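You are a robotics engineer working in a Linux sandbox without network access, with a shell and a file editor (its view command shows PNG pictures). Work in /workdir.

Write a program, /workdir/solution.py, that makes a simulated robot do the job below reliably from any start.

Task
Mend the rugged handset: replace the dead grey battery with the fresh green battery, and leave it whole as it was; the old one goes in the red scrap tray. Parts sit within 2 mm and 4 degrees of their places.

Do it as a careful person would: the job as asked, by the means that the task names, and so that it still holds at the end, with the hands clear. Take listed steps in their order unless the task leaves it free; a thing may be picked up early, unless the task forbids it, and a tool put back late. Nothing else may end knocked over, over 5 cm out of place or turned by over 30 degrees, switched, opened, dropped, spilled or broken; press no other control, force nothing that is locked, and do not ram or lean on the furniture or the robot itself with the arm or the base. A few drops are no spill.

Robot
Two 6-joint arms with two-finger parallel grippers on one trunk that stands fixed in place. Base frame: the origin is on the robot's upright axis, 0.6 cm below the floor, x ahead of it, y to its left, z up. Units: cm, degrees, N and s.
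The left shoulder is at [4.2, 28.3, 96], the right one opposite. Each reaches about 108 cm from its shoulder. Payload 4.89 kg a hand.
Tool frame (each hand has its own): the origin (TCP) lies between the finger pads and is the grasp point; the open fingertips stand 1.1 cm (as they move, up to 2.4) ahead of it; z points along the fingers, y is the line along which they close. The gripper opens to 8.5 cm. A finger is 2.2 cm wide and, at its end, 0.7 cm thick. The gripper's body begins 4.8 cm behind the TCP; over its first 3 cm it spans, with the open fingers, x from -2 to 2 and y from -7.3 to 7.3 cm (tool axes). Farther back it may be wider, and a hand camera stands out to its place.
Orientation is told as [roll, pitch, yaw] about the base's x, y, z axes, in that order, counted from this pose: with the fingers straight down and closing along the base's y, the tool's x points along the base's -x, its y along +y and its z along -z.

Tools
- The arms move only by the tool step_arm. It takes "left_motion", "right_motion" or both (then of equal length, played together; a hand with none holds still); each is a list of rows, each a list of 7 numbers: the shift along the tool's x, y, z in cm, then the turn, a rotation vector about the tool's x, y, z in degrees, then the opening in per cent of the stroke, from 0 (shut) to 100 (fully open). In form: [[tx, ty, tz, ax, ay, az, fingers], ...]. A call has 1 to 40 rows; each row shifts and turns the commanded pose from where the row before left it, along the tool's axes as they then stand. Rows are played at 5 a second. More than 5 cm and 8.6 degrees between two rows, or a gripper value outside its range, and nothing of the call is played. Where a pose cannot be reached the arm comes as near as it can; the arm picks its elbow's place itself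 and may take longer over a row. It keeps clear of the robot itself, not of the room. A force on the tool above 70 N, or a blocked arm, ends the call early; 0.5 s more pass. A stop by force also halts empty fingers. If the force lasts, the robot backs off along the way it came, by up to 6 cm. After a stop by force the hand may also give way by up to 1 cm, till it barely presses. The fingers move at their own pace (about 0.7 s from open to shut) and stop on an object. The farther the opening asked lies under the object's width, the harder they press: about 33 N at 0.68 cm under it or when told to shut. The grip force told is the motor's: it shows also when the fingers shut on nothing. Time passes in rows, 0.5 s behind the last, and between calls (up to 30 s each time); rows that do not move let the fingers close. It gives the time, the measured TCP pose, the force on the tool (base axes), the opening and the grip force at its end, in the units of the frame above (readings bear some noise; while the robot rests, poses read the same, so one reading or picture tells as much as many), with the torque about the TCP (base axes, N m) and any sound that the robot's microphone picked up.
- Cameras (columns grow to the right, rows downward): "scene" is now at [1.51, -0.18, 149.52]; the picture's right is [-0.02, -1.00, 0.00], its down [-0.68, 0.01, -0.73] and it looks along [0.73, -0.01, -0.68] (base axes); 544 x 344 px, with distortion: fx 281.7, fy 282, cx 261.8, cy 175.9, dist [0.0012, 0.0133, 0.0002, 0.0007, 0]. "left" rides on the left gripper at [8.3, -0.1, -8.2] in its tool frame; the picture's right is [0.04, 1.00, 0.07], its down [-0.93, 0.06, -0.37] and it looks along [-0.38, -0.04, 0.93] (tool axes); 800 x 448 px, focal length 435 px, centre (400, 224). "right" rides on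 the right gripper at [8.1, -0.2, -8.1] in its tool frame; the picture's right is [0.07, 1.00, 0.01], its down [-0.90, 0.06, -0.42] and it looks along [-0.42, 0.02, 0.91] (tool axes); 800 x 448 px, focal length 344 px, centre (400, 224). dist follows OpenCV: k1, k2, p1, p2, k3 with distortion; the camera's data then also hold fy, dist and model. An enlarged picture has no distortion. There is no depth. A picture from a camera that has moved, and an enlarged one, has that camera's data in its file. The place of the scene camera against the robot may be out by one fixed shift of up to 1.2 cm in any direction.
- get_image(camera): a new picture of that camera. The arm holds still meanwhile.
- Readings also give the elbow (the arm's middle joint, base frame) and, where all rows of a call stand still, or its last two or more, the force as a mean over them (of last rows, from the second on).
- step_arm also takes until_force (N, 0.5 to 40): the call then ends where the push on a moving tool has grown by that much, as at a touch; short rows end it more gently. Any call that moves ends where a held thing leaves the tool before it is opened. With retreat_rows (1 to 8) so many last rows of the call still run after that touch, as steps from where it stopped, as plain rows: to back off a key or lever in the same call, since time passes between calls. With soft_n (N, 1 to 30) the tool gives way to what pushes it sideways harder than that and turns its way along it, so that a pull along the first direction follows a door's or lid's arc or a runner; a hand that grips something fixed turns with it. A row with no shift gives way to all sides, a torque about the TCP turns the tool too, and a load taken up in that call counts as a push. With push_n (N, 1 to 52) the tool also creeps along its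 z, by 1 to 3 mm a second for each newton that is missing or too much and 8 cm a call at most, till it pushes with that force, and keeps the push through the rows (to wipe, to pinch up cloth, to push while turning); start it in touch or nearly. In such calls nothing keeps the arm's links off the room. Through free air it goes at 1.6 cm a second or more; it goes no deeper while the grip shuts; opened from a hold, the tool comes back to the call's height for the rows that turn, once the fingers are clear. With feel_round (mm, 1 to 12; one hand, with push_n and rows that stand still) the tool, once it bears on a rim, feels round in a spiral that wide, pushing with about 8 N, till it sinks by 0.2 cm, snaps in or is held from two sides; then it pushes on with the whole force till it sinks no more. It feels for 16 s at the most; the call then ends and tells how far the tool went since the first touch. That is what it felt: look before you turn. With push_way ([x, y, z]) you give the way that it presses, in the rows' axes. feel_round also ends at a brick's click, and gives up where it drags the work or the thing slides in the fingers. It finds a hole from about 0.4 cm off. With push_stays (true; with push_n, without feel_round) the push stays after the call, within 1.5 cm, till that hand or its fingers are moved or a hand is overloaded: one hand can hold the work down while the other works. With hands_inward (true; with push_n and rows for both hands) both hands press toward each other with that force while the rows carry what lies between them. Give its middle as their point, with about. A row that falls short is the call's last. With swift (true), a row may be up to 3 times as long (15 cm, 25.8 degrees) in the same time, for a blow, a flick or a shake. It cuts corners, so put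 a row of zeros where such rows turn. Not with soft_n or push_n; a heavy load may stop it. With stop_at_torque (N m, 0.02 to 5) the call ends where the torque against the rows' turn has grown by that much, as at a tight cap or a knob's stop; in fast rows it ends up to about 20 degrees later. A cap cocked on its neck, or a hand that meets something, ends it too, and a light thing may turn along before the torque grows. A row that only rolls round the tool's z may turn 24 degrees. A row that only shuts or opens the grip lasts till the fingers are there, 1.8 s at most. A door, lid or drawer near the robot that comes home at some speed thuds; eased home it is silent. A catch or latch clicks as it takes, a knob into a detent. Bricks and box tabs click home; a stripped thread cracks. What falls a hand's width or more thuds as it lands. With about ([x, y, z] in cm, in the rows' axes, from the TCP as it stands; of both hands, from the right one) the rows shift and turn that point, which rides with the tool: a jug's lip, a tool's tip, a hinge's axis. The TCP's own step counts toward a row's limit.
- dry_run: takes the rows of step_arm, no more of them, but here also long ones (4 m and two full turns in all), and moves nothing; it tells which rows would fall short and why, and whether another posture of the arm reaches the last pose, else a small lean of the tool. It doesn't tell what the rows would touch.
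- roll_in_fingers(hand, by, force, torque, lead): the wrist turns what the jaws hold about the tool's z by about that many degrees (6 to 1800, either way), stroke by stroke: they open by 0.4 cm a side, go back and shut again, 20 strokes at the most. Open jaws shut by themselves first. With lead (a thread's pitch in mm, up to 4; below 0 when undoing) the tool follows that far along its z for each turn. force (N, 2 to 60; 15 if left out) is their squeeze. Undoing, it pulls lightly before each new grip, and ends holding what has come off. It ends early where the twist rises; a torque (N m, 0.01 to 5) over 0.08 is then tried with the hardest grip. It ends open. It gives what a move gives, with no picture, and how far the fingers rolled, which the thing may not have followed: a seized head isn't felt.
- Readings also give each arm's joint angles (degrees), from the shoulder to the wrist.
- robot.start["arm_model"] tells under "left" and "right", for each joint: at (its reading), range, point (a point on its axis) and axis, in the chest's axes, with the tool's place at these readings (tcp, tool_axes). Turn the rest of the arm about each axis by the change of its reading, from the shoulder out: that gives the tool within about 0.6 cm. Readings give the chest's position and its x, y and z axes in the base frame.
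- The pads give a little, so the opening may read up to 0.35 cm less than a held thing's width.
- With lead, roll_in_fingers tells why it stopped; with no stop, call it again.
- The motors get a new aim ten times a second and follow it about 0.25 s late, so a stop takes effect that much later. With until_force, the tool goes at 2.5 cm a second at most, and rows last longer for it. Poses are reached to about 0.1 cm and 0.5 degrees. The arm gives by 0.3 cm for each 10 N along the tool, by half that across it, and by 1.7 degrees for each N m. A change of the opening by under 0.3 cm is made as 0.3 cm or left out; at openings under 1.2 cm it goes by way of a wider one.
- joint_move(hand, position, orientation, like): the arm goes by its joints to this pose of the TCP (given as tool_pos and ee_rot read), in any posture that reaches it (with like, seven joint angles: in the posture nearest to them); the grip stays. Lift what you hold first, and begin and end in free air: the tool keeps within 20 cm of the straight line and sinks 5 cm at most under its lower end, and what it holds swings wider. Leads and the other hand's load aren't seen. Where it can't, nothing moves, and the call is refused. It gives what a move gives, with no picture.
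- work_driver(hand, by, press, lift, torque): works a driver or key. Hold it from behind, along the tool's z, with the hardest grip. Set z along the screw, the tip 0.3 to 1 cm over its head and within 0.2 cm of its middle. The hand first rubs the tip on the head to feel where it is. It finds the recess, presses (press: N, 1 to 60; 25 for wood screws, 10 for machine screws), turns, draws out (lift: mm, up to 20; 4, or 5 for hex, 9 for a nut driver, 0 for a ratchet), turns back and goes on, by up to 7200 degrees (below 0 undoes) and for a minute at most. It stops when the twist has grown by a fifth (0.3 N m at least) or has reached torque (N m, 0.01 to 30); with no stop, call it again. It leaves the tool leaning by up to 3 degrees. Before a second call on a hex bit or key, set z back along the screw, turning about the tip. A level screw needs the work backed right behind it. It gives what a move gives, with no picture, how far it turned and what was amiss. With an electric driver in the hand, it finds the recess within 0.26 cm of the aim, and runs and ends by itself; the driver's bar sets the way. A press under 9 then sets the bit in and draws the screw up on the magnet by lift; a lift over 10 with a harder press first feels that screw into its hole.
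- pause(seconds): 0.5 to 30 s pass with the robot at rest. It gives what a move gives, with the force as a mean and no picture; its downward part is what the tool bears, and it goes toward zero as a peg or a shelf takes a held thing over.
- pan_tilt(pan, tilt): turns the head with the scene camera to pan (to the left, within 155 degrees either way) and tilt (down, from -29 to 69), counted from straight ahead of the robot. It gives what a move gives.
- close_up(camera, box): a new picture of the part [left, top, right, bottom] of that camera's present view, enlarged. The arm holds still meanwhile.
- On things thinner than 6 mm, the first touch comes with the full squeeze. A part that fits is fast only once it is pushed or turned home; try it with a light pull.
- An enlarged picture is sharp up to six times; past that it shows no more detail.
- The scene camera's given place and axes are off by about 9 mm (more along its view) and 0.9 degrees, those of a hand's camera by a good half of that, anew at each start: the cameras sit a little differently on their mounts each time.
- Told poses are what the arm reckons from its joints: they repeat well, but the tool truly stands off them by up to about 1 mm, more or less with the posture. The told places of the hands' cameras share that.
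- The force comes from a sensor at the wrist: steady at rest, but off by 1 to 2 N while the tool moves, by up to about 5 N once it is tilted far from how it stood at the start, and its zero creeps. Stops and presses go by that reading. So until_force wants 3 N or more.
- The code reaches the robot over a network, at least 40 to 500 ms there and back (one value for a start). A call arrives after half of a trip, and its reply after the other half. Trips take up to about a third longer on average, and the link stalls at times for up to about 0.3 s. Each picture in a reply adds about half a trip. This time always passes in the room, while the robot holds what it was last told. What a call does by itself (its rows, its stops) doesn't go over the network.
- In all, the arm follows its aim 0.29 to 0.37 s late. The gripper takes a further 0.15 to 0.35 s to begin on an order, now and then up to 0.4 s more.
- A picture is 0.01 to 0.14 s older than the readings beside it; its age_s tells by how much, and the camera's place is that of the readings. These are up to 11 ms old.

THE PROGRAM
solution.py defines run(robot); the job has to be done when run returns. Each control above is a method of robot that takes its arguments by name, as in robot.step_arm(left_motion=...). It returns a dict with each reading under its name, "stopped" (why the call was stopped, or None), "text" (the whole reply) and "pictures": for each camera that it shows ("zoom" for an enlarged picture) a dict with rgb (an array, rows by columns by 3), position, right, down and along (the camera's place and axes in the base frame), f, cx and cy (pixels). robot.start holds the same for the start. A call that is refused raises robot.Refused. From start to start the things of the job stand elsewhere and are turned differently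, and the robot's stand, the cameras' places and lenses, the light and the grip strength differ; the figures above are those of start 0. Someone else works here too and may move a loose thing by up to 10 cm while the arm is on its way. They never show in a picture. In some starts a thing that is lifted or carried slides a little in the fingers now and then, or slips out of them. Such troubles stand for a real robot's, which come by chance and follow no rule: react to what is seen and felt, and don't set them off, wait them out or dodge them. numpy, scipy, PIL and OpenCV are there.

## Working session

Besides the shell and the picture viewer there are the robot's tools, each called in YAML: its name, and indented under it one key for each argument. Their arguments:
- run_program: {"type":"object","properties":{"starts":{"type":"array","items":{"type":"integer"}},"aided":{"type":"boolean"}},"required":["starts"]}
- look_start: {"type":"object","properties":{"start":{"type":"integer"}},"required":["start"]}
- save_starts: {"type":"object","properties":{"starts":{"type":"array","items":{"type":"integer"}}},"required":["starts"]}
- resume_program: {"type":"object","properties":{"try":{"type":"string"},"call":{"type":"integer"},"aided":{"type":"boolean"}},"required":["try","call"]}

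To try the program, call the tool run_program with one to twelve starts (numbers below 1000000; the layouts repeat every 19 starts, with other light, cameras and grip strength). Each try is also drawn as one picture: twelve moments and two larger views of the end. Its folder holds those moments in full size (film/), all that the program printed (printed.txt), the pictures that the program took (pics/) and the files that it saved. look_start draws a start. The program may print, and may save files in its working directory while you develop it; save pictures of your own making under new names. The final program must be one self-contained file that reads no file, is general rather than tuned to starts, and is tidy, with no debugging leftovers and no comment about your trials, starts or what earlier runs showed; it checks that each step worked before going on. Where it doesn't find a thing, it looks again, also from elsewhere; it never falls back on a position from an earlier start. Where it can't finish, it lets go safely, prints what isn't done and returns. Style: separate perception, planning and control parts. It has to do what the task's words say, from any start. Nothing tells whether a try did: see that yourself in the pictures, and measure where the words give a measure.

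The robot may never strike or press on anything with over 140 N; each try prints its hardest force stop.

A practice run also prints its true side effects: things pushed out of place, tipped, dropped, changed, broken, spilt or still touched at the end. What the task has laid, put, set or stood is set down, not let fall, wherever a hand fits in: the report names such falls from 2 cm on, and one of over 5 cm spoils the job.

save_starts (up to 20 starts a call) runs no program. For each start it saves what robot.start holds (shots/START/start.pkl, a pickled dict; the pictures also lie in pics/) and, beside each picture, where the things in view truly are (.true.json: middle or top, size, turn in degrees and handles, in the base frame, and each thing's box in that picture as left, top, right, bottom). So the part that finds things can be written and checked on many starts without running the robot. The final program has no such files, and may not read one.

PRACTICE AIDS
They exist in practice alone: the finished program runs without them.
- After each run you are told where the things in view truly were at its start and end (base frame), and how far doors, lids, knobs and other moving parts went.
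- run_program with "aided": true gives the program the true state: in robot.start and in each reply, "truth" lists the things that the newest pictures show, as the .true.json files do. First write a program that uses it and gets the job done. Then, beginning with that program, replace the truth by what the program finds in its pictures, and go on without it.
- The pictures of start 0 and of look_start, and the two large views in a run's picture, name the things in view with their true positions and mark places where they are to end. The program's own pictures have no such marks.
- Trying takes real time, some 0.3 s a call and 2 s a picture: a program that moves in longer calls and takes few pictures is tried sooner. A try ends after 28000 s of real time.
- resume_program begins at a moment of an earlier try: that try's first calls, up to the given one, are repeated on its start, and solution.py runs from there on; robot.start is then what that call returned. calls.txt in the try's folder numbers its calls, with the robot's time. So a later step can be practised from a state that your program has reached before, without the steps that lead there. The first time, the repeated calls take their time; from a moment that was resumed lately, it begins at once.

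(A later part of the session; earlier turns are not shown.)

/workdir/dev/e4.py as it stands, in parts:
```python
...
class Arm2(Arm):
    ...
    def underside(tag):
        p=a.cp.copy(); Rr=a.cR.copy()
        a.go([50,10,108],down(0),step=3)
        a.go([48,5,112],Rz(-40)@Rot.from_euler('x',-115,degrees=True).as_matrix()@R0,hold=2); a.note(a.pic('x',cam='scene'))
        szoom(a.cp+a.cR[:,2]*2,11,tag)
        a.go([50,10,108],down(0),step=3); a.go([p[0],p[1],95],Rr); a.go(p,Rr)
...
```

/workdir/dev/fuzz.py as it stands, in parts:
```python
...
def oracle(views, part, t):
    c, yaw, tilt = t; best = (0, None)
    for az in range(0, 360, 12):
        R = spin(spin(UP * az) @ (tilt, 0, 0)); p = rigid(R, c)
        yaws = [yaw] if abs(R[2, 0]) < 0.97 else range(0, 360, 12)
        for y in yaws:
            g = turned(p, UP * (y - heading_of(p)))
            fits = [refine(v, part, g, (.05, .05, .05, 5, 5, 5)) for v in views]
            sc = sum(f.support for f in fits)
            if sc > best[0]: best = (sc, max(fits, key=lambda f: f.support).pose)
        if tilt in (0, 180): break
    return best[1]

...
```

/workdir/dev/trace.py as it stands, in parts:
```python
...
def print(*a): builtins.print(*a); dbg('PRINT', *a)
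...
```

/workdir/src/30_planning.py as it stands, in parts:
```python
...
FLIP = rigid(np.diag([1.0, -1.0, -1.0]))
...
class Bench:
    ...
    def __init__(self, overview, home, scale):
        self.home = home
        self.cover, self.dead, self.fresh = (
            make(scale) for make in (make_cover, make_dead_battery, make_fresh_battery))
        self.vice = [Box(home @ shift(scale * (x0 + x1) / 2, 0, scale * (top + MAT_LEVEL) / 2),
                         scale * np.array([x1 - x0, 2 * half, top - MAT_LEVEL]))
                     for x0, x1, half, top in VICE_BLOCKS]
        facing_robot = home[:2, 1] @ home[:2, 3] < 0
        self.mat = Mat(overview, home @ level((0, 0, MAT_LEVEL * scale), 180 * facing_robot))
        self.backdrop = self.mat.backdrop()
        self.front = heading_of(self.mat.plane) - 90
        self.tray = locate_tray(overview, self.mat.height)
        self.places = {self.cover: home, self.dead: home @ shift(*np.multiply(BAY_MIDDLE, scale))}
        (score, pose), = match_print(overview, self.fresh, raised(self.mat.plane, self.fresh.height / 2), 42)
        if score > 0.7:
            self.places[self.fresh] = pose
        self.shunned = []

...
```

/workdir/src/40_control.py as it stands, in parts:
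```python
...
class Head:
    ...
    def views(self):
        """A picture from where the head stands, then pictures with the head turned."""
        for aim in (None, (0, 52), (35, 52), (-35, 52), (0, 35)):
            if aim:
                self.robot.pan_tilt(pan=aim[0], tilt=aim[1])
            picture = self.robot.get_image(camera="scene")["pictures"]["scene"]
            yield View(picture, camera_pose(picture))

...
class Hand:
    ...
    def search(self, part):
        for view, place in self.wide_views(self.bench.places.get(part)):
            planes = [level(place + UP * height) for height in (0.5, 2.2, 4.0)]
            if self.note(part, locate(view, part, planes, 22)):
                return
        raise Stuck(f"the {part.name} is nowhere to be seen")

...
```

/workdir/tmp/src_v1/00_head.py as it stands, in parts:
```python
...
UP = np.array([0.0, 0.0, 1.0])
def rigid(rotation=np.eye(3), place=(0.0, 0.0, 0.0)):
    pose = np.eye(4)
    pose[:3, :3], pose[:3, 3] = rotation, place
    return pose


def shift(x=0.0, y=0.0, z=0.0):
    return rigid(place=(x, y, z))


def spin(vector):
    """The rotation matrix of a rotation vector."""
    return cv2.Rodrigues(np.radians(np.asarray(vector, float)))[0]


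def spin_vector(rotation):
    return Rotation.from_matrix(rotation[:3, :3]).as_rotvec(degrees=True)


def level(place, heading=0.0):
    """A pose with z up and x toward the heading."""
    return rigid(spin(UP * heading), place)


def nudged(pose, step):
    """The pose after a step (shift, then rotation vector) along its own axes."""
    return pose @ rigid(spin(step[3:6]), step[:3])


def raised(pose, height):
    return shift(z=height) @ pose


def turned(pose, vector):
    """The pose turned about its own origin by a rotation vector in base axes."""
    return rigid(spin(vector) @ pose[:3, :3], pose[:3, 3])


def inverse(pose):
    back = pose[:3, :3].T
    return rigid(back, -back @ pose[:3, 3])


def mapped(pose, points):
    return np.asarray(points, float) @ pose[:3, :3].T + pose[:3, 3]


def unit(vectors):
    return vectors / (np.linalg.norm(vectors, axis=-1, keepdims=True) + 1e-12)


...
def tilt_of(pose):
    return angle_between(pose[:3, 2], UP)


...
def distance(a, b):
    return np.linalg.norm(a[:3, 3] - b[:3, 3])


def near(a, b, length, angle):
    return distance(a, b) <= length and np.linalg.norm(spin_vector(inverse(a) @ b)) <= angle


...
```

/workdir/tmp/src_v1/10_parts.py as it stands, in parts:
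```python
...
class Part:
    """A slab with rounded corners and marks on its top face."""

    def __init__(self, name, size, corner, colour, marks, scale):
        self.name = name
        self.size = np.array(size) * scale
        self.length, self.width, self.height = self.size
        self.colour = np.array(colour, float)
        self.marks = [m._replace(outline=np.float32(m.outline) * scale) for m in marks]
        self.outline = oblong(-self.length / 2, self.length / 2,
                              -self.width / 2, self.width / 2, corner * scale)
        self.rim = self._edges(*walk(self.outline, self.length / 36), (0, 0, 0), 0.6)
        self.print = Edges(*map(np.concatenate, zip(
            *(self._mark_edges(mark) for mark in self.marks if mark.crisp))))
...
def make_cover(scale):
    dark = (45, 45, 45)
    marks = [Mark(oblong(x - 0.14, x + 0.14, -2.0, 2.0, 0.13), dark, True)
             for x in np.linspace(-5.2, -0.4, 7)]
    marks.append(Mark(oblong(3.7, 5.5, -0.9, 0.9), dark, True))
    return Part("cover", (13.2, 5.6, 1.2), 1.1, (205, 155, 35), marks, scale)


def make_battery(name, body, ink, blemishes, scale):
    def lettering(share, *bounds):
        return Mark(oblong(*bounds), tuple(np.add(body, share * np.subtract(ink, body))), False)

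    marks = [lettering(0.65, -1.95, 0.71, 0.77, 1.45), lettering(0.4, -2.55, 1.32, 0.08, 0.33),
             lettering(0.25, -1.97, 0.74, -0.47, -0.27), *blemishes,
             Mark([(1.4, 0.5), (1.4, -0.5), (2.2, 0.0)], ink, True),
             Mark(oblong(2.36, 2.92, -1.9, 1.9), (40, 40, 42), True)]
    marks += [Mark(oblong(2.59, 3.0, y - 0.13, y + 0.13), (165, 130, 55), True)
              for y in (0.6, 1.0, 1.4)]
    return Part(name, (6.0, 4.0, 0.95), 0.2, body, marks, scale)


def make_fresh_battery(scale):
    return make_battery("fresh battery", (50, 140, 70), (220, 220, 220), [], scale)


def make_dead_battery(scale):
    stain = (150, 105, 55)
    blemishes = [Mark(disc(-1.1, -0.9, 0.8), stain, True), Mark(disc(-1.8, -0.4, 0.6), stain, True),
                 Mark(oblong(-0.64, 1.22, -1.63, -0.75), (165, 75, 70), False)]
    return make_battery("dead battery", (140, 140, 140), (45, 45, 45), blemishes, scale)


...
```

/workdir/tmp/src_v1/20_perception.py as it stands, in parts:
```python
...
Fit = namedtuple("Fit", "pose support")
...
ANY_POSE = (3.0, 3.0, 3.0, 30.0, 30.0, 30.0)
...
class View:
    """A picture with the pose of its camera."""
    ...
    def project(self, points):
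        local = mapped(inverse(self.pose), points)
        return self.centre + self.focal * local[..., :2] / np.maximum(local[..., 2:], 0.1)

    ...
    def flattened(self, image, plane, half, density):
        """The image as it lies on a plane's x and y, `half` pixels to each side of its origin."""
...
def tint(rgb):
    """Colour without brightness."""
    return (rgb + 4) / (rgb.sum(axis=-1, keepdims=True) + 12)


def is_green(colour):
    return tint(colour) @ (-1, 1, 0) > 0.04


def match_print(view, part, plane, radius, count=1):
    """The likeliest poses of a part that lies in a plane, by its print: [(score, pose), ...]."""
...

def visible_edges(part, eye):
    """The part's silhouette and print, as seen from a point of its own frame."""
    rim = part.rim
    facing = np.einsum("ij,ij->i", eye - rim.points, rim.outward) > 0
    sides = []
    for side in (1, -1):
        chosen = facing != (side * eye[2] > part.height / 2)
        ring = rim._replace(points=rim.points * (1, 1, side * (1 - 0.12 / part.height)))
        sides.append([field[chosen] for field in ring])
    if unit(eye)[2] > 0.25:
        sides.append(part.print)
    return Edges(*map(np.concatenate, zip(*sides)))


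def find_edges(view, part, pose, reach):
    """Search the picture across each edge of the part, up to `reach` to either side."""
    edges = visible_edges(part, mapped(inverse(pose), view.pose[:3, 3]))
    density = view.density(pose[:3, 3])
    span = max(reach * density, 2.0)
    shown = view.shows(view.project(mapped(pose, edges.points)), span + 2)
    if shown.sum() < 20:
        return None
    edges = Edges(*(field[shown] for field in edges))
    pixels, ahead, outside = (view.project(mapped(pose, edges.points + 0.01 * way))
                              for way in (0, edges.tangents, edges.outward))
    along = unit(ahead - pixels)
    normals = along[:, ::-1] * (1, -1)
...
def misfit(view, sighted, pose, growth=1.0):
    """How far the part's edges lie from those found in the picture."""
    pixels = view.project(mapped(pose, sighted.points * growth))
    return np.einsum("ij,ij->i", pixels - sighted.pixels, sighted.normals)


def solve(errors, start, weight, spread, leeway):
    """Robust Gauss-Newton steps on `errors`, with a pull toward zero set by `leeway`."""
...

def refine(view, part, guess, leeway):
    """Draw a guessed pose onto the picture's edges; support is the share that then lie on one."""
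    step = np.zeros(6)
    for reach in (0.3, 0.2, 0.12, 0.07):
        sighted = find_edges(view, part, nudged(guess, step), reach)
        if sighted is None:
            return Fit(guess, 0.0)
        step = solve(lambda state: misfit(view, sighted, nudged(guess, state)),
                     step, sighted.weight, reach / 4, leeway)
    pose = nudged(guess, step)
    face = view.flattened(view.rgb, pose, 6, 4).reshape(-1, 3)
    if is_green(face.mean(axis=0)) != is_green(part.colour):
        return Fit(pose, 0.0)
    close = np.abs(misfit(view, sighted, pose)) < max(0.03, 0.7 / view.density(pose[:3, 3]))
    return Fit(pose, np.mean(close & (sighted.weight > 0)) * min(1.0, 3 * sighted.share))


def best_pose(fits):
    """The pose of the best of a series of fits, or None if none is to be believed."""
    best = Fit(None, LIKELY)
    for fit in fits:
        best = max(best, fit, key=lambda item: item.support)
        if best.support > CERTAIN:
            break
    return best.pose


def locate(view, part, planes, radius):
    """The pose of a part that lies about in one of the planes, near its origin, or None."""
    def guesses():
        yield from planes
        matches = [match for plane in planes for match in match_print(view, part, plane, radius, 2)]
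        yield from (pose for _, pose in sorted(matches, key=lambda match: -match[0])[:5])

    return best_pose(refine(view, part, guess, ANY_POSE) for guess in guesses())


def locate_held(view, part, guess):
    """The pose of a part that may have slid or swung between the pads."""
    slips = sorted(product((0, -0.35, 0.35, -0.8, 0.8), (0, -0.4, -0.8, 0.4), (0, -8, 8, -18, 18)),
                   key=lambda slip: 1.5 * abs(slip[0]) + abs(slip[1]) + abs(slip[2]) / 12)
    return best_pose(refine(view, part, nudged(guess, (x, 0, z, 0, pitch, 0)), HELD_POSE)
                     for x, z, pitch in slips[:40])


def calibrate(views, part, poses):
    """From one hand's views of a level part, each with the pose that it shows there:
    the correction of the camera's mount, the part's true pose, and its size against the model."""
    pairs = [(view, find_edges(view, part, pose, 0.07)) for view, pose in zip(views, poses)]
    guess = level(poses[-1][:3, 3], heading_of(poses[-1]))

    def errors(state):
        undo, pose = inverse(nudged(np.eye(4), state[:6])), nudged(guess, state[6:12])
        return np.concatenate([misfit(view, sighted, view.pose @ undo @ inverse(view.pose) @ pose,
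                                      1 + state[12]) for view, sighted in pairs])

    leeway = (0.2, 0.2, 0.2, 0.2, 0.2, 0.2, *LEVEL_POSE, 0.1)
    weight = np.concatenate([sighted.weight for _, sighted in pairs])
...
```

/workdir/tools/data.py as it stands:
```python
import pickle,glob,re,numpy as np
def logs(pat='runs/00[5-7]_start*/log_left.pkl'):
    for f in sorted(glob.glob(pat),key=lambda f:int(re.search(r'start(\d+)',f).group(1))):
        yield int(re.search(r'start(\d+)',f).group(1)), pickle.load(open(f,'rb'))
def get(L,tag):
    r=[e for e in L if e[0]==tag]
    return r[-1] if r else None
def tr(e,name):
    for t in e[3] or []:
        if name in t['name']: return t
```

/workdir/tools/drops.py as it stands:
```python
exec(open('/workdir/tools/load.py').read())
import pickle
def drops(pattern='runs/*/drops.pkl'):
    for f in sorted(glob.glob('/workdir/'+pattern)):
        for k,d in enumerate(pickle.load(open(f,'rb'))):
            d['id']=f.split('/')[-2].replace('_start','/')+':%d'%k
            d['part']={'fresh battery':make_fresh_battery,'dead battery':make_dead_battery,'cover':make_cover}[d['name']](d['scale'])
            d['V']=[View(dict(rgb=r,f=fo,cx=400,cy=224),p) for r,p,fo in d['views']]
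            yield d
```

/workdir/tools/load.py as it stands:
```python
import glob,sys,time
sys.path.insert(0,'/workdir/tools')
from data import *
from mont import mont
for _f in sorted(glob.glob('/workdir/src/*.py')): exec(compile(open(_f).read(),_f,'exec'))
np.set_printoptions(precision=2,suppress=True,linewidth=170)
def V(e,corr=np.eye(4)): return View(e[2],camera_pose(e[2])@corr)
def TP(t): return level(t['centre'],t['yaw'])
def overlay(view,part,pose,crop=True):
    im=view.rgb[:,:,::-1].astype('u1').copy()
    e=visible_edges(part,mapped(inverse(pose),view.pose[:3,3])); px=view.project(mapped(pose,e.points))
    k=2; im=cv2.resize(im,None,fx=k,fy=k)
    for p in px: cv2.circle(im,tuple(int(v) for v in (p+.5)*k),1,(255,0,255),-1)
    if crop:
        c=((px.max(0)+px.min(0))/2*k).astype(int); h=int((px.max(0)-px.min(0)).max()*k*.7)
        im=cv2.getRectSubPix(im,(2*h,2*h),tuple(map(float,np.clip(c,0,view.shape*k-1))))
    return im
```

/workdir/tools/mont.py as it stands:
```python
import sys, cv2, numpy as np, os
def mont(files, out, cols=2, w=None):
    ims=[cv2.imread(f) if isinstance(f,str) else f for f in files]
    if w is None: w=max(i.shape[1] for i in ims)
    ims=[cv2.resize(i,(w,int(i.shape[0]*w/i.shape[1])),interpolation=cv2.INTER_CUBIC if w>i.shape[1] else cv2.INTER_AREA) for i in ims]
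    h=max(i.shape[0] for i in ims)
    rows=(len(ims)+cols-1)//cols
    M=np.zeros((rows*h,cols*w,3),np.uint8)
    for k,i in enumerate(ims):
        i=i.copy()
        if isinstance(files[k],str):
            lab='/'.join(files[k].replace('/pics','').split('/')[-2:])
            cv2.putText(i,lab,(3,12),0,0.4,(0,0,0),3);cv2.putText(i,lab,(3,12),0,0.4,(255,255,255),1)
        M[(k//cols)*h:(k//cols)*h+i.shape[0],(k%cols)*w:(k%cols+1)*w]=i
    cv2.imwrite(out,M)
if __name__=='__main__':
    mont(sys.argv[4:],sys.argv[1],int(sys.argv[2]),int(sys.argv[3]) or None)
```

View /workdir/tmp/m.png

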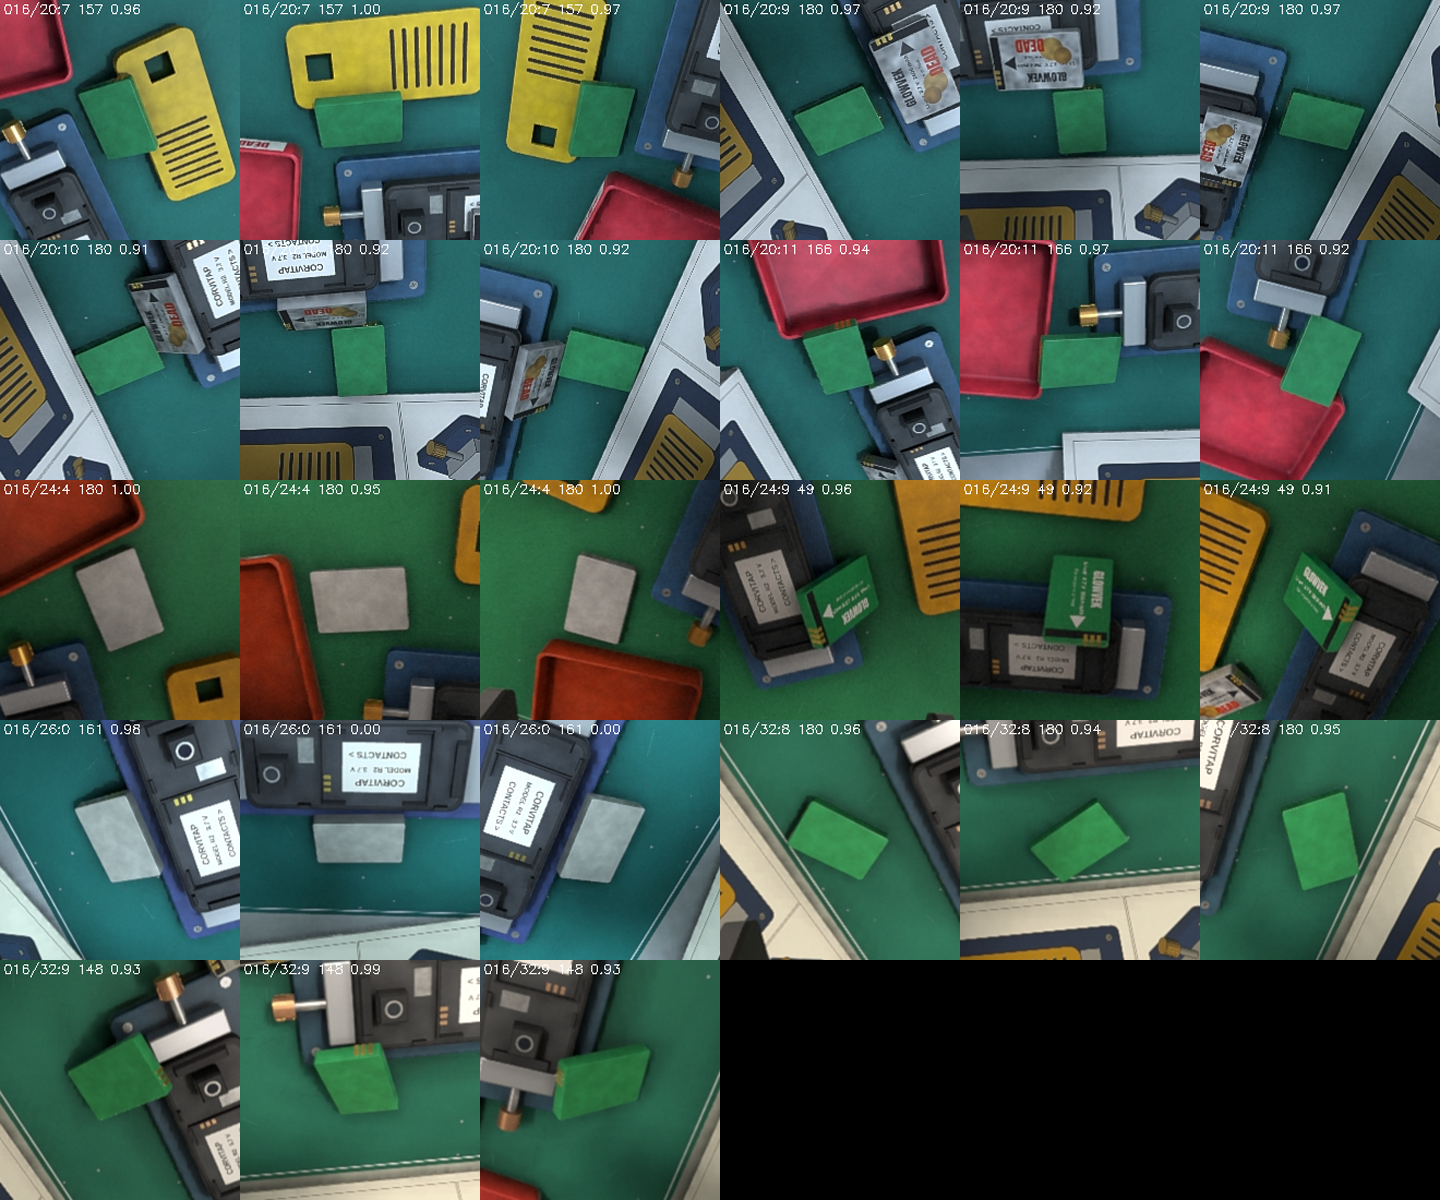

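```bash
cd /workdir && cat > tools/logs.py <<'E'
exec(open('/workdir/tools/load.py').read())
import pickle,re,os
def logged(run):
    """(call number, View, fit line, context) for each hand picture of a traced run"""
    vs=pickle.load(open(run+'/views.pkl','rb'))
    pics=[f for f in sorted(glob.glob(run+'/pics/*.png'),key=lambda f:int(os.path.basename(f).split('_')[0])) if re.search('(left|right).png',f) and '/000_' not in f]
    lines=open(run+'/debug.txt').read().split('\n'); k=0; ctx=''; part='cover'; scale=1
    for i,l in enumerate(lines):
        if l.startswith('>'):
            ctx=l.split()[1]
            for n in ('cover','dead battery','fresh battery'):
                if ctx in('confirm','search','take') and n in l: part=n
        m=re.search(r'calibrate.*, ([0-9.]+)\)',l)
        if m: scale=float(m.group(1))
        m=re.match(r'\s+#(\d+) get_image (left|right)',l)
        if m:
            n=int(m.group(1))
            if k>=len(pics): return
            f=pics[k]; k+=1
            nxt=[x for x in lines[i+1:i+6] if 'TRUE' not in x][0]
            pose,tool,fo=vs[n]
            v=View(dict(rgb=cv2.imread(f)[:,:,::-1],f=fo,cx=400,cy=224),pose); v.file=f; v.tool=tool
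            m=re.search(r'fit <\[(.*?)\] h(\S+) t(\S+)> support (\S+)',nxt)
            fit=(level(list(map(float,m.group(1).split())),float(m.group(2))),float(m.group(3)),float(m.group(4))) if m else None
            yield n,v,fit,ctx,part,scale
MAKE={'fresh battery':make_fresh_battery,'dead battery':make_dead_battery,'cover':make_cover}
E
cat > tools/t6.py <<'E'
exec(open('/workdir/tools/logs.py').read()); exec(open('/workdir/tools/drops.py').read())
R={}
def add(key,v,pose):
    c=v.flattened(v.rgb,pose,6,4).reshape(-1,3).mean(0); t=tint(c); R.setdefault(key,[]).append((t[1]-t[0],t[1]-t[2],t[1],c.sum()/3, c.sum()/3/np.percentile(v.rgb.mean(2),90)))
for run in sorted(glob.glob('runs/01[1-3]_*')):
    for n,v,fit,ctx,part,s in logged(run):
        if fit and fit[1]<8: add(part,v,fit[0])
for d in drops():
    for v in d['V']: add(d['name']+(' down' if d['true'][2]>90 else ' drop'),v,d['pose'])
for k,r in R.items(): print(k,len(r)); print(np.percentile(r,[0,5,50,95,100],axis=0).T.round(3))
E
python3 tools/t6.py
```

```text
cover 397
[[ -0.14  -0.13  -0.1   -0.05  -0.04]
 [  0.21   0.22   0.29   0.37   0.4 ]
 [  0.37   0.37   0.4    0.43   0.45]
 [ 40.24  54.11  88.46 137.4  164.11]
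 [  0.28   0.35   0.55   0.84   0.92]]
dead battery 130
[[ -0.06  -0.04  -0.02   0.02   0.02]
 [ -0.01  -0.     0.03   0.06   0.06]
 [  0.31   0.32   0.34   0.35   0.35]
 [ 57.78  61.89  87.08 136.31 149.84]
 [  0.36   0.41   0.63   0.88   1.07]]
fresh battery 176
[[  0.09   0.12   0.18   0.23   0.25]
 [  0.06   0.07   0.14   0.18   0.22]
 [  0.39   0.4    0.44   0.47   0.49]
 [ 44.38  48.35  70.69 122.89 156.43]
 [  0.32   0.36   0.47   0.85   1.1 ]]
dead battery drop 51
[[ -0.08  -0.07  -0.04  -0.     0.  ]
 [ -0.01  -0.01   0.04   0.06   0.07]
 [  0.32   0.33   0.33   0.34   0.34]
 [ 85.78  89.51 121.39 154.25 160.53]
 [  0.48   0.49   0.67   0.96   1.08]]
fresh battery drop 54
[[  0.09   0.14   0.19   0.23   0.26]
 [  0.05   0.08   0.11   0.17   0.18]
 [  0.39   0.41   0.43   0.47   0.48]
 [ 53.81  66.58 112.96 157.19 184.07]
 [  0.34   0.38   0.61   0.84   1.16]]
fresh battery down 18
[[ 0.28  0.29  0.3   0.31  0.31]
 [ 0.13  0.14  0.14  0.23  0.23]
 [ 0.47  0.47  0.48  0.51  0.51]
 [67.48 70.28 87.7  92.92 94.67]
 [ 0.38  0.38  0.46  0.55  0.55]]
dead battery down 6
[[ -0.02  -0.02   0.01   0.04   0.04]
 [ -0.    -0.     0.01   0.02   0.02]
 [  0.33   0.33   0.34   0.35   0.35]
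 [120.11 123.59 142.25 171.95 176.44]
 [  0.69   0.7    0.8    0.94   0.96]]
```

```bash
cd /workdir && python3 - <<'E'
p='src/10_parts.py'
s=open(p).read()
s=s.replace('''    """A slab with rounded corners and marks on its top face."""

    def __init__(self, name, size, corner, colour, marks, scale):
        self.name = name
''','''    """A slab with rounded corners, with marks on its top face and a plain underside.
    `greenness` is the range of green's share in its colour, under any light."""

    def __init__(self, name, size, corner, colour, greenness, marks, scale):
        self.name, self.greenness = name, greenness
''')
s=s.replace('(205, 155, 35), marks','(205, 155, 35), (0.32, 0.52), marks')
s=s.replace('def make_battery(name, body, ink,','def make_battery(name, body, greenness, ink,').replace('0.2, body, marks','0.2, body, greenness, marks')
s=s.replace('(50, 140, 70), (220','(50, 140, 70), (0.368, 1.0), (220').replace('(140, 140, 140), (45, 45, 45), blemishes, scale)','(140, 140, 140), (0.28, 0.376), (45, 45, 45),\n                        blemishes, scale)')
open(p,'w').write(s)

p='src/20_perception.py'
s=open(p).read()
a=s.index('def is_green'); b=s.index('def visible_edges')
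s=s[:a]+'''def window_mean(image, drawing):
    """The image's mean under the drawing, wherever that fits into it."""
    rows, columns = drawing.shape[:2]
    return cv2.blur(image, (columns - 6, rows - 6))[rows // 2:-(rows // 2), columns // 2:-(columns // 2)]


def print_scores(image, drawing):
    return cv2.matchTemplate(image, drawing, cv2.TM_CCOEFF_NORMED)


def outline_scores(image, drawing):
    """High where the image has a plain oblong of the drawing's size."""
    rows, columns = drawing.shape[:2]
    shades = np.log(image + 12)
    across, down = (np.tanh(1.2 * np.linalg.norm(cv2.Sobel(shades, -1, *way), axis=2))
                    for way in ((1, 0), (0, 1)))
    ends = cv2.blur(cv2.dilate(across - down / 2, np.ones((1, 3))), (1, rows))[rows // 2:-(rows // 2)]
    sides = cv2.blur(cv2.dilate(down - across / 2, np.ones((3, 1))), (columns, 1))[:, columns // 2:-(columns // 2)]
    borders = [ends[:, :1 - columns], ends[:, columns - 1:], sides[:1 - rows], sides[rows - 1:]]
    return (np.min(borders, axis=0) + np.mean(borders, axis=0)) / 2 - window_mean(across + down, drawing) / 2


def match_face(views, part, plane, radius, count=1):
    """The likeliest poses of a part that lies in a plane, near its origin: [(score, pose), ...]."""
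    density = 30 / part.length if part.length < 9 else 52 / part.length
    printed = mapped(inverse(plane), views[0].pose[:3, 3])[2] > 0
    face = plane @ shift(z=part.height * (printed - 0.5))
    drawing = part.drawing(density)
    wanted = tint(drawing.mean(axis=(0, 1)) if printed else part.colour)
    blurred = [cv2.GaussianBlur(view.rgb, (0, 0), max(0.3, 0.4 * view.density(face[:3, 3]) / density))
               for view in views]
    half = int((radius + part.length / 2) * density) + 1
    middle = np.array(drawing.shape[1::-1]) // 2
    found = []
    for heading in np.arange(0, 360 if printed else 180, 60 / part.length):
        turn = level((0, 0, 0), heading)
        flat = np.mean([view.flattened(image, face @ turn, half, density)
                        for view, image in zip(views, blurred)], axis=0)
        colour = window_mean(flat, drawing)
        score = (print_scores if printed else outline_scores)(flat, drawing)
        score -= np.maximum(np.abs(tint(colour) - wanted).sum(axis=2) - 0.2, 0)
        score[colour.sum(axis=2) < 20] = 0
        for _ in range(count):
            _, best, _, corner = cv2.minMaxLoc(score)
            found.append((best, plane @ turn @ shift(*(corner + middle - half) / density)))
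            cv2.circle(score, corner, int(middle[1]), 0, -1)
    return strongest(found, count, 2.0, 30)


def strongest(matches, count, length, angle):
    """The best matches that differ by more than a length or an angle."""
    kept = []
    for score, pose in sorted(matches, key=lambda match: -match[0]):
        if len(kept) < count and not any(near(pose, other, length, angle) for _, other in kept):
            kept.append((score, pose))
    return kept


'''+s[b:]
a=s.index('def refine('); b=s.index('def best_pose')
s=s[:a]+'''def support(view, part, pose, sighted):
    """The share of the part's edges that lie on an edge of the picture; 0 if its colour is wrong."""
    colour = view.flattened(view.rgb, rigid(view.pose[:3, :3], pose[:3, 3]), 5, 4).mean(axis=(0, 1))
    if not part.greenness[0] < tint(colour)[1] < part.greenness[1]:
        return 0.0
    close = np.abs(misfit(view, sighted, pose)) < max(0.03, 0.7 / view.density(pose[:3, 3]))
    return np.mean(close & (sighted.weight > 0)) * min(1.0, 3 * sighted.share)


def refine(views, part, guess, leeway, reaches=(0.3, 0.2, 0.12, 0.07)):
    """Draw a guessed pose onto the edges of the pictures."""
    step = np.zeros(6)
    for reach in reaches:
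        pairs = [(view, find_edges(view, part, nudged(guess, step), reach)) for view in views]
        pairs = [(view, sighted) for view, sighted in pairs if sighted]
        if not pairs:
            return Fit(guess, 0.0)
        step = solve(lambda state: np.concatenate([misfit(*pair, nudged(guess, state)) for pair in pairs]),
                     step, np.concatenate([sighted.weight for _, sighted in pairs]), reach / 4, leeway)
    pose = nudged(guess, step)
    return Fit(pose, np.mean([support(view, part, pose, sighted) for view, sighted in pairs]))


'''+s[b:]
a=s.index('def locate(view'); b=s.index('def locate_held')
s=s[:a]+'''def locate(view, part, planes, radius):
    """The pose of a part that lies about in one of the planes, near its origin, or None."""
    def guesses():
        yield from planes
        matches = [match for plane in planes for match in match_face([view], part, plane, radius, 2)]
        yield from (pose for _, pose in strongest(matches, 5, 0.1, 1))

    return best_pose(refine([view], part, guess, ANY_POSE) for guess in guesses())


def locate_fallen(views, part, place, radius):
    """The pose of a part that lies anyhow round a place on the mat, or None."""
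    def guesses():
        planes = [level(place + UP * height) @ face
                  for height, face in product((0.5, 1.5, 2.7, 4.0), (np.eye(4), FLIP))]
        matches = [match for plane in planes for match in match_face(views, part, plane, radius, 2)]
        seeds = [pose for side in (1, -1) for _, pose in
                 strongest([match for match in matches if match[1][2, 2] * side > 0], 2, 3.0, 180)]
        yield from seeds
        for seed in seeds[::2] + seeds[1::2]:
            slopes = [turned(raised(seed, height), spin(UP * way) @ (tilt, 0, 0))
                      for tilt in (18, 34, 50) for way in range(0, 360, 45 if tilt < 20 else 30)
                      for height in (-0.6, 0.6)]
            matches = [match for plane in slopes for match in match_face(views, part, plane, 1.5)]
            yield from (pose for _, pose in strongest(matches, 4, 0.5, 10))

    return best_pose(refine(views, part, guess, ANY_POSE, (0.5, 0.4, 0.3, 0.2, 0.12, 0.07)) for guess in guesses())


'''+s[b:]
s=s.replace('best_pose(refine(view, part, nudged','best_pose(refine([view], part, nudged')
open(p,'w').write(s)
p='src/30_planning.py'
s=open(p).read()
s=s.replace('match_print(overview,','match_face([overview],')
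open(p,'w').write(s)
E
sed -i 's/refine(v, part, g,/refine([v], part, g,/' dev/fuzz.py
cat > tools/t7.py <<'E'
exec(open('/workdir/tools/drops.py').read())
_best=best_pose
def best_pose(fits):
    global seen
    seen=[]
    def it():
        for f in fits: seen.append(f); yield f
    return _best(it())
def err(p,q):
    a=np.linalg.norm(spin_vector(inverse(p)@q))
    if q[2,2]<0: a=min(a,np.linalg.norm(spin_vector(inverse(p@level((0,0,0),180))@q)))
    return distance(p,q),a
for d in drops():
    if len(sys.argv)>1 and not any(a in d['id'] for a in sys.argv[1:]): continue
    t=time.time(); p=locate_fallen(d['V'],d['part'],d['place'],14)
    wrong=max([f.support for f in seen if err(f.pose,d['pose'])[0]>.4 or err(f.pose,d['pose'])[1]>8],default=0)
    print(d['id'],d['name'][0],d['true'][2],'%.1fs'%(time.time()-t),'None' if p is None else '%.2f %.1f'%err(p,d['pose']),'sup %.2f n%d wrong %.2f'%(max(f.support for f in seen),len(seen),wrong))
E
python3 tools/t7.py
```

```text
016/20:0 d 42 8.4s None sup 0.45 n20 wrong 0.45
016/20:1 d 0 1.3s 0.04 0.2 sup 0.84 n1 wrong 0.00
016/20:2 d 17 3.8s 0.08 0.1 sup 0.95 n5 wrong 0.55
016/20:3 d 13 1.4s 0.12 1.1 sup 0.81 n1 wrong 0.00
016/20:4 d 29 3.8s 0.01 0.4 sup 0.84 n5 wrong 0.37
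016/20:5 d 5 1.2s 0.02 0.6 sup 0.85 n1 wrong 0.00
016/20:6 f 17 8.3s None sup 0.61 n20 wrong 0.61
016/20:7 f 157 1.3s 0.09 0.9 sup 0.95 n3 wrong 0.00
016/20:8 f 0 1.3s 0.06 2.0 sup 0.83 n1 wrong 0.00
016/20:9 f 180 8.2s 0.17 2.2 sup 0.73 n20 wrong 0.64
016/20:10 f 180 8.6s 0.18 1.4 sup 0.73 n20 wrong 0.71
016/20:11 f 166 1.5s 0.06 1.3 sup 0.88 n3 wrong 0.27
016/24:0 d 26 4.3s 0.01 0.2 sup 0.88 n5 wrong 0.48
016/24:1 d 34 4.3s 0.05 0.3 sup 0.88 n5 wrong 0.35
016/24:2 d 33 1.5s 0.02 0.3 sup 0.85 n1 wrong 0.00
016/24:3 d 28 4.3s 0.05 0.4 sup 0.88 n5 wrong 0.42
016/24:4 d 180 9.2s 0.03 2.0 sup 0.75 n20 wrong 0.68
016/24:5 d 19 1.4s 0.01 0.4 sup 0.83 n1 wrong 0.00
016/24:6 f 21 9.4s 0.03 1.5 sup 0.76 n20 wrong 0.63
016/24:7 f 33 4.3s 0.04 0.8 sup 0.90 n5 wrong 0.44
016/24:8 f 20 9.8s 0.03 0.6 sup 0.80 n20 wrong 0.52
016/24:9 f 49 4.5s 0.03 0.8 sup 0.93 n5 wrong 0.36
016/24:10 f 19 1.5s 0.02 3.5 sup 0.81 n1 wrong 0.00
016/24:11 f 25 9.4s 0.03 0.6 sup 0.78 n20 wrong 0.24
016/26:0 d 161 1.7s 0.05 1.1 sup 0.99 n3 wrong 0.21
016/26:1 f 0 9.7s 0.05 0.5 sup 0.80 n20 wrong 0.59
016/26:2 f 0 9.1s 0.07 5.6 sup 0.74 n20 wrong 0.66
016/26:3 f 17 1.4s 0.08 2.0 sup 0.88 n1 wrong 0.00
016/26:4 f 39 4.1s 0.02 1.3 sup 0.86 n5 wrong 0.51
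016/26:5 f 36 1.5s 0.03 1.0 sup 0.85 n1 wrong 0.00
016/26:6 f 34 1.5s 0.02 0.4 sup 0.85 n1 wrong 0.00
016/32:0 d 0 9.3s 0.07 0.9 sup 0.69 n20 wrong 0.15
016/32:1 d 32 4.3s 0.01 0.7 sup 0.88 n5 wrong 0.45
016/32:2 d 39 4.3s 0.04 0.4 sup 0.85 n5 wrong 0.36
016/32:3 d 44 8.8s None sup 0.50 n20 wrong 0.50
016/32:4 d 22 8.9s 0.05 2.5 sup 0.80 n20 wrong 0.58
016/32:5 d 18 1.4s 0.02 0.6 sup 0.83 n1 wrong 0.00
016/32:6 f 22 8.8s 0.12 179.3 sup 0.75 n20 wrong 0.75
016/32:7 f 25 1.4s 0.04 0.3 sup 0.84 n1 wrong 0.00
016/32:8 f 180 8.7s 0.37 14.1 sup 0.78 n20 wrong 0.78
016/32:9 f 148 1.4s 0.03 0.7 sup 0.84 n3 wrong 0.09
016/32:10 f 0 1.3s 0.07 0.4 sup 0.82 n1 wrong 0.00
016/32:11 f 21 1.4s 0.11 0.9 sup 0.85 n1 wrong 0.00
```

```bash
cd /workdir && python3 - <<'E'
p='src/20_perception.py'
s=open(p).read()
a=s.index('def support('); b=s.index('def best_pose')
s=s[:a]+'''def looks_like(view, part, pose):
    """Whether the picture has the part's colour there and, for its underside, no print."""
    face = face_toward(view, part, pose)
    patch = view.flattened(view.rgb, face, 10, 28 / part.width)
    shade = np.log(patch.sum(axis=2) + 30)
    plain = np.abs(shade - cv2.blur(shade, (9, 9))).mean() < 0.06
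    return (part.greenness[0] < tint(patch.mean(axis=(0, 1)))[1] < part.greenness[1]
            and (plain or shows_print(view, pose)))


def refine(views, part, guess, leeway, reaches=(0.3, 0.2, 0.12, 0.07)):
    """Draw a guessed pose onto the edges of pictures, each of which may be a little out of place.
    The support is the share of the part's edges that then lie on one."""
    def errors(state):
        return [misfit(views[k], sighted, nudged(guess, state)) + unit(sighted.normals) @ state[6 + 2 * k:][:2]
                for k, sighted in sightings.items()]

    state = np.zeros(6 + 2 * len(views))
    for reach in reaches:
        found = (find_edges(view, part, nudged(guess, state), reach) for view in views)
        sightings = {k: sighted for k, sighted in enumerate(found) if sighted}
        if not sightings:
            return Fit(guess, 0.0)
        weight = np.concatenate([sighted.weight for sighted in sightings.values()])
        state = solve(lambda trial: np.concatenate(errors(trial)), state, weight, reach / 4,
                      (*leeway, *[0.03] * 2 * len(views)))
    pose, shares = nudged(guess, state), []
    for (k, sighted), error in zip(sightings.items(), errors(state)):
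        close = (np.abs(error) < max(0.03, 0.7 / views[k].density(pose[:3, 3]))) & (sighted.weight > 0)
        shares.append(close.mean() * min(1.0, 3 * sighted.share) * looks_like(views[k], part, pose))
    return Fit(pose, np.mean(shares))


'''+s[b:]
s=s.replace('''def window_mean(''','''def shows_print(view, pose):
    return mapped(inverse(pose), view.pose[:3, 3])[2] > 0


def face_toward(view, part, pose):
    return pose @ shift(z=part.height * (shows_print(view, pose) - 0.5))


def window_mean(''',1)
s=s.replace('''    printed = mapped(inverse(plane), views[0].pose[:3, 3])[2] > 0
    face = plane @ shift(z=part.height * (printed - 0.5))
''','''    printed, face = shows_print(views[0], plane), face_toward(views[0], part, plane)
''')
s=s.replace("span = max(reach * density, 2.0)","span = max(reach * density, 2.5)")
open(p,'w').write(s)
E
cat > tools/t8.py <<'E'
exec(open('/workdir/tools/drops.py').read())
for d in drops():
    part=d['part']; out=[]
    face=np.eye(4) if d['true'][2]<90 else FLIP
    planes=[level(d['place']+UP*h)@face for h in (0.5,1.5,2.7,4.0)]
    for vs in [d['V']]+[[v] for v in d['V']]:
        ms=strongest([m for p in planes for m in match_face(vs,part,p,14,3)],5,3.0,180)
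        r=[i for i,(s,p) in enumerate(ms) if np.linalg.norm(vs[0].project(p[:3,3])-vs[0].project(d['pose'][:3,3]))<32]
        out.append('%s %.2f'%(r[0],ms[r[0]][0]) if r else '- ....')
    b=[]
    for v in d['V']:
        patch=v.flattened(v.rgb,face_toward(v,part,d['pose']),10,28/part.width); sh=np.log(patch.sum(2)+30); b.append(np.abs(sh-cv2.blur(sh,(9,9))).mean())
    print(d['id'],d['name'][0],d['true'][2],'off %.0f'%np.linalg.norm(d['place'][:2]-d['pose'][:2,3]),' | '.join(out),'busy %.3f %.3f'%(min(b),max(b)))
E
python3 tools/t8.py > tmp/a.txt & python3 tools/t7.py > tmp/b.txt; wait; paste tmp/a.txt <(cut -d' ' -f4- tmp/b.txt)
```

```text
016/20:0 d 42 off 3 2 0.54 | 0 0.77 | - .... | - .... busy 0.178 0.242	8.9s None sup 0.36 n20 wrong 0.36
016/20:1 d 0 off 4 0 0.85 | 0 0.84 | 0 0.85 | 0 0.84 busy 0.205 0.219	1.3s 0.05 0.2 sup 0.82 n1 wrong 0.00
016/20:2 d 17 off 4 0 0.68 | 0 0.52 | 0 0.56 | 0 0.76 busy 0.184 0.207	3.9s 0.08 0.2 sup 0.96 n5 wrong 0.43
016/20:3 d 13 off 1 0 0.72 | 0 0.70 | 0 0.72 | 0 0.82 busy 0.203 0.224	1.3s 0.11 1.1 sup 0.81 n1 wrong 0.00
016/20:4 d 29 off 5 0 0.57 | 0 0.71 | 0 0.61 | - .... busy 0.173 0.243	4.1s 0.01 0.4 sup 0.83 n5 wrong 0.36
016/20:5 d 5 off 1 0 0.79 | 0 0.81 | 0 0.76 | 0 0.80 busy 0.207 0.238	1.5s 0.03 0.7 sup 0.83 n1 wrong 0.00
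016/20:6 f 17 off 12 - .... | 0 0.63 | 0 0.53 | 0 0.57 busy 0.116 0.150	9.6s None sup 0.27 n20 wrong 0.27
016/20:7 f 157 off 5 0 0.59 | 0 0.53 | 0 0.56 | 0 0.60 busy 0.017 0.018	1.7s 0.09 0.9 sup 0.94 n3 wrong 0.08
016/20:8 f 0 off 4 0 0.89 | 0 0.87 | 0 0.90 | 0 0.89 busy 0.139 0.173	1.6s 0.07 2.0 sup 0.83 n1 wrong 0.00
016/20:9 f 180 off 5 0 0.67 | 0 0.66 | 0 0.61 | 0 0.63 busy 0.015 0.019	10.2s 0.13 1.3 sup 0.75 n20 wrong 0.62
016/20:10 f 180 off 1 0 0.65 | 0 0.66 | 0 0.64 | 0 0.65 busy 0.016 0.016	10.5s None sup 0.60 n20 wrong 0.60
016/20:11 f 166 off 1 0 0.72 | 0 0.60 | 0 0.69 | 0 0.65 busy 0.015 0.016	1.8s 0.07 1.1 sup 0.88 n3 wrong 0.25
016/24:0 d 26 off 3 0 0.67 | - .... | 0 0.66 | 0 0.79 busy 0.134 0.159	4.5s 0.01 0.2 sup 0.87 n5 wrong 0.15
016/24:1 d 34 off 3 0 0.65 | 0 0.79 | 0 0.80 | - .... busy 0.141 0.155	4.6s 0.04 0.4 sup 0.87 n5 wrong 0.41
016/24:2 d 33 off 1 0 0.62 | 0 0.74 | 0 0.65 | - .... busy 0.139 0.177	1.6s 0.02 0.4 sup 0.86 n1 wrong 0.00
016/24:3 d 28 off 1 0 0.57 | - .... | 3 0.50 | 0 0.76 busy 0.141 0.155	4.7s 0.04 0.3 sup 0.88 n5 wrong 0.43
016/24:4 d 180 off 7 0 0.70 | 0 0.66 | 0 0.67 | 0 0.67 busy 0.016 0.016	10.6s 0.04 1.8 sup 0.74 n20 wrong 0.60
016/24:5 d 19 off 7 0 0.73 | 0 0.82 | 0 0.64 | 0 0.64 busy 0.152 0.170	1.6s 0.02 0.4 sup 0.85 n1 wrong 0.00
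016/24:6 f 21 off 3 0 0.93 | 0 0.81 | 0 0.93 | 0 0.88 busy 0.124 0.153	9.9s 0.03 1.6 sup 0.76 n20 wrong 0.28
016/24:7 f 33 off 1 0 0.78 | 0 0.60 | 0 0.73 | 0 0.86 busy 0.134 0.152	4.3s 0.04 0.7 sup 0.89 n5 wrong 0.44
016/24:8 f 20 off 6 0 0.85 | 0 0.79 | 0 0.81 | 0 0.88 busy 0.133 0.151	9.7s 0.04 0.5 sup 0.79 n20 wrong 0.36
016/24:9 f 49 off 2 0 0.69 | 0 0.66 | 0 0.91 | 0 0.78 busy 0.161 0.171	4.7s 0.03 0.9 sup 0.93 n5 wrong 0.34
016/24:10 f 19 off 4 0 0.90 | 0 0.88 | 0 0.89 | 0 0.85 busy 0.145 0.160	9.8s 0.02 3.4 sup 0.80 n20 wrong 0.19
016/24:11 f 25 off 4 0 0.78 | 0 0.77 | 0 0.73 | 0 0.78 busy 0.121 0.154	9.5s 0.02 0.5 sup 0.77 n20 wrong 0.33
016/26:0 d 161 off 3 0 0.66 | 0 0.63 | 0 0.54 | 0 0.56 busy 0.015 0.017	1.7s 0.05 1.0 sup 0.99 n3 wrong 0.20
016/26:1 f 0 off 4 0 0.94 | 0 0.95 | 0 0.92 | 0 0.93 busy 0.131 0.155	9.1s 0.04 0.5 sup 0.77 n20 wrong 0.18
016/26:2 f 0 off 5 0 0.88 | 0 0.79 | 0 0.90 | 0 0.91 busy 0.084 0.140	9.2s 0.07 5.6 sup 0.76 n20 wrong 0.23
016/26:3 f 17 off 4 0 0.93 | 0 0.85 | 0 0.89 | 0 0.88 busy 0.118 0.135	1.4s 0.08 2.0 sup 0.90 n1 wrong 0.00
016/26:4 f 39 off 3 0 0.68 | 0 0.94 | 0 0.63 | 4 0.52 busy 0.126 0.162	4.0s 0.02 1.3 sup 0.86 n5 wrong 0.37
016/26:5 f 36 off 1 0 0.70 | 0 0.93 | 0 0.65 | 3 0.52 busy 0.136 0.153	1.4s 0.03 1.1 sup 0.84 n1 wrong 0.00
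016/26:6 f 34 off 1 0 0.74 | 0 0.90 | 0 0.65 | 3 0.51 busy 0.141 0.161	1.3s 0.03 0.5 sup 0.85 n1 wrong 0.00
016/32:0 d 0 off 2 0 0.69 | 0 0.60 | 0 0.70 | 0 0.72 busy 0.149 0.155	9.6s 0.08 0.9 sup 0.72 n20 wrong 0.15
016/32:1 d 32 off 2 0 0.63 | 0 0.63 | 0 0.82 | 0 0.60 busy 0.131 0.153	4.2s 0.01 0.7 sup 0.88 n5 wrong 0.46
016/32:2 d 39 off 1 0 0.50 | 0 0.72 | - .... | - .... busy 0.126 0.149	4.3s 0.03 0.4 sup 0.87 n5 wrong 0.20
016/32:3 d 44 off 2 3 0.48 | - .... | 0 0.75 | - .... busy 0.147 0.162	9.6s None sup 0.33 n20 wrong 0.33
016/32:4 d 22 off 1 0 0.78 | 0 0.72 | 0 0.85 | 0 0.69 busy 0.122 0.156	1.6s 0.04 2.5 sup 0.81 n1 wrong 0.00
016/32:5 d 18 off 3 0 0.72 | 0 0.80 | 0 0.71 | 3 0.54 busy 0.164 0.174	1.6s 0.02 1.1 sup 0.84 n1 wrong 0.00
016/32:6 f 22 off 1 0 0.88 | 0 0.86 | 0 0.81 | 0 0.87 busy 0.077 0.128	9.8s 0.05 0.6 sup 0.70 n20 wrong 0.23
016/32:7 f 25 off 1 0 0.86 | 0 0.84 | 0 0.83 | 0 0.85 busy 0.144 0.153	1.5s 0.03 0.3 sup 0.85 n1 wrong 0.00
016/32:8 f 180 off 6 0 0.69 | 0 0.69 | 0 0.64 | 0 0.67 busy 0.013 0.014	9.3s 0.35 14.0 sup 0.77 n20 wrong 0.77
016/32:9 f 148 off 1 0 0.46 | 0 0.48 | 0 0.35 | 0 0.42 busy 0.014 0.016	1.5s 0.04 0.8 sup 0.87 n3 wrong 0.12
016/32:10 f 0 off 7 0 0.94 | 0 0.93 | 0 0.94 | 0 0.93 busy 0.137 0.149	9.0s 0.07 0.3 sup 0.79 n20 wrong 0.32
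016/32:11 f 21 off 2 0 0.87 | 0 0.86 | 0 0.83 | 0 0.86 busy 0.144 0.150	1.5s 0.09 0.8 sup 0.85 n1 wrong 0.00
```

```bash
cd /workdir && python3 - <<'E'
p='src/20_perception.py'
s=open(p).read()
s=s.replace('''    def errors(state):
        return [misfit(views[k], sighted, nudged(guess, state)) + unit(sighted.normals) @ state[6 + 2 * k:][:2]
                for k, sighted in sightings.items()]
''','''    def seen_by(k, state):
        return shift(*views[k].pose[:3, :2] @ state[6 + 2 * k:8 + 2 * k]) @ nudged(guess, state)

    def errors(state):
        return [misfit(views[k], sighted, seen_by(k, state)) for k, sighted in sightings.items()]
''')
s=s.replace("found = (find_edges(view, part, nudged(guess, state), reach) for view in views)","found = (find_edges(view, part, seen_by(k, state), reach) for k, view in enumerate(views))")
s=s.replace("span = max(reach * density, 2.5)","span = max(reach * density, 2.0)")
s=s.replace('''        matches = [match for plane in planes for match in match_face(views, part, plane, radius, 2)]
        seeds''','''        matches = [match for view, plane in product(views, planes)
                   for match in match_face([view], part, plane, radius)]
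        seeds''')
s=s.replace("product((0.5, 1.5, 2.7, 4.0), (np.eye(4), FLIP))","product((0.5, 2.0, 4.0), (np.eye(4), FLIP))")
open(p,'w').write(s)
E
cat > tools/t9.py <<'E'
exec(open('/workdir/tools/drops.py').read())
for d in drops():
    if d['true'][2] in (0,180):
        out=[]
        for v in d['V']:
            f=refine([v],d['part'],d['pose'],ANY_POSE)
            e=v.pose[:3,:3].T@(f.pose[:3,3]-d['true'][0]); px=(v.project(f.pose[:3,3])-v.project(np.array(d['true'][0])))/v.density(f.pose[:3,3])
            out.append('%s %.2f t%.1f s%.2f'%(px,e[2],tilt_of(f.pose),f.support))
        print(d['id'],d['true'][2],' | '.join(out))
E
python3 tools/t9.py
```

```text
016/20:1 0 [-0.  0.] 0.40 t1.5 s0.90 | [ 0. -0.] 0.08 t0.3 s0.90 | [ 0.02 -0.01] 0.32 t1.1 s0.79
016/20:8 0 [ 0.01 -0.05] 0.48 t1.6 s0.88 | [-0.02  0.08] 0.55 t6.6 s0.73 | [-0.04  0.14] 0.40 t7.8 s0.91
016/20:9 180 [0.02 0.16] 1.32 t172.0 s0.97 | [0.04 0.08] 0.10 t177.3 s0.92 | [ 0.16 -0.03] 0.65 t174.2 s0.97
016/20:10 180 [-0.01  0.18] 0.07 t166.4 s0.91 | [0.02 0.03] 0.09 t175.3 s0.92 | [0.19 0.03] -0.25 t175.8 s0.92
016/24:4 180 [0.07 0.17] 0.17 t173.4 s1.00 | [0.09 0.08] 0.40 t171.3 s0.95 | [-0.04  0.11] 0.61 t175.0 s1.00
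016/26:1 0 [-0.04 -0.03] 0.80 t4.1 s0.84 | [ 0.   -0.02] -0.02 t0.8 s0.85 | [-0.    0.02] 0.46 t1.9 s0.77
016/26:2 0 [0.02 0.04] 0.60 t2.6 s0.86 | [ 0.04 -0.  ] 0.12 t2.0 s0.78 | [-0.08  0.06] 0.21 t8.3 s0.90
016/32:0 0 [-0.1  -0.08] -0.10 t1.4 s0.69 | [-0.05  0.06] 0.32 t3.1 s0.83 | [0.04 0.13] 0.83 t1.7 s0.58
016/32:8 180 [-0.07 -0.03] 0.26 t177.9 s0.96 | [-0.18  0.13] 0.65 t175.8 s0.94 | [0.09 0.08] 0.51 t176.9 s0.95
016/32:10 0 [-0.05 -0.08] 0.39 t1.3 s0.84 | [-0.16  0.11] 1.19 t4.0 s0.65 | [-0.02  0.07] 0.07 t0.2 s0.85
```

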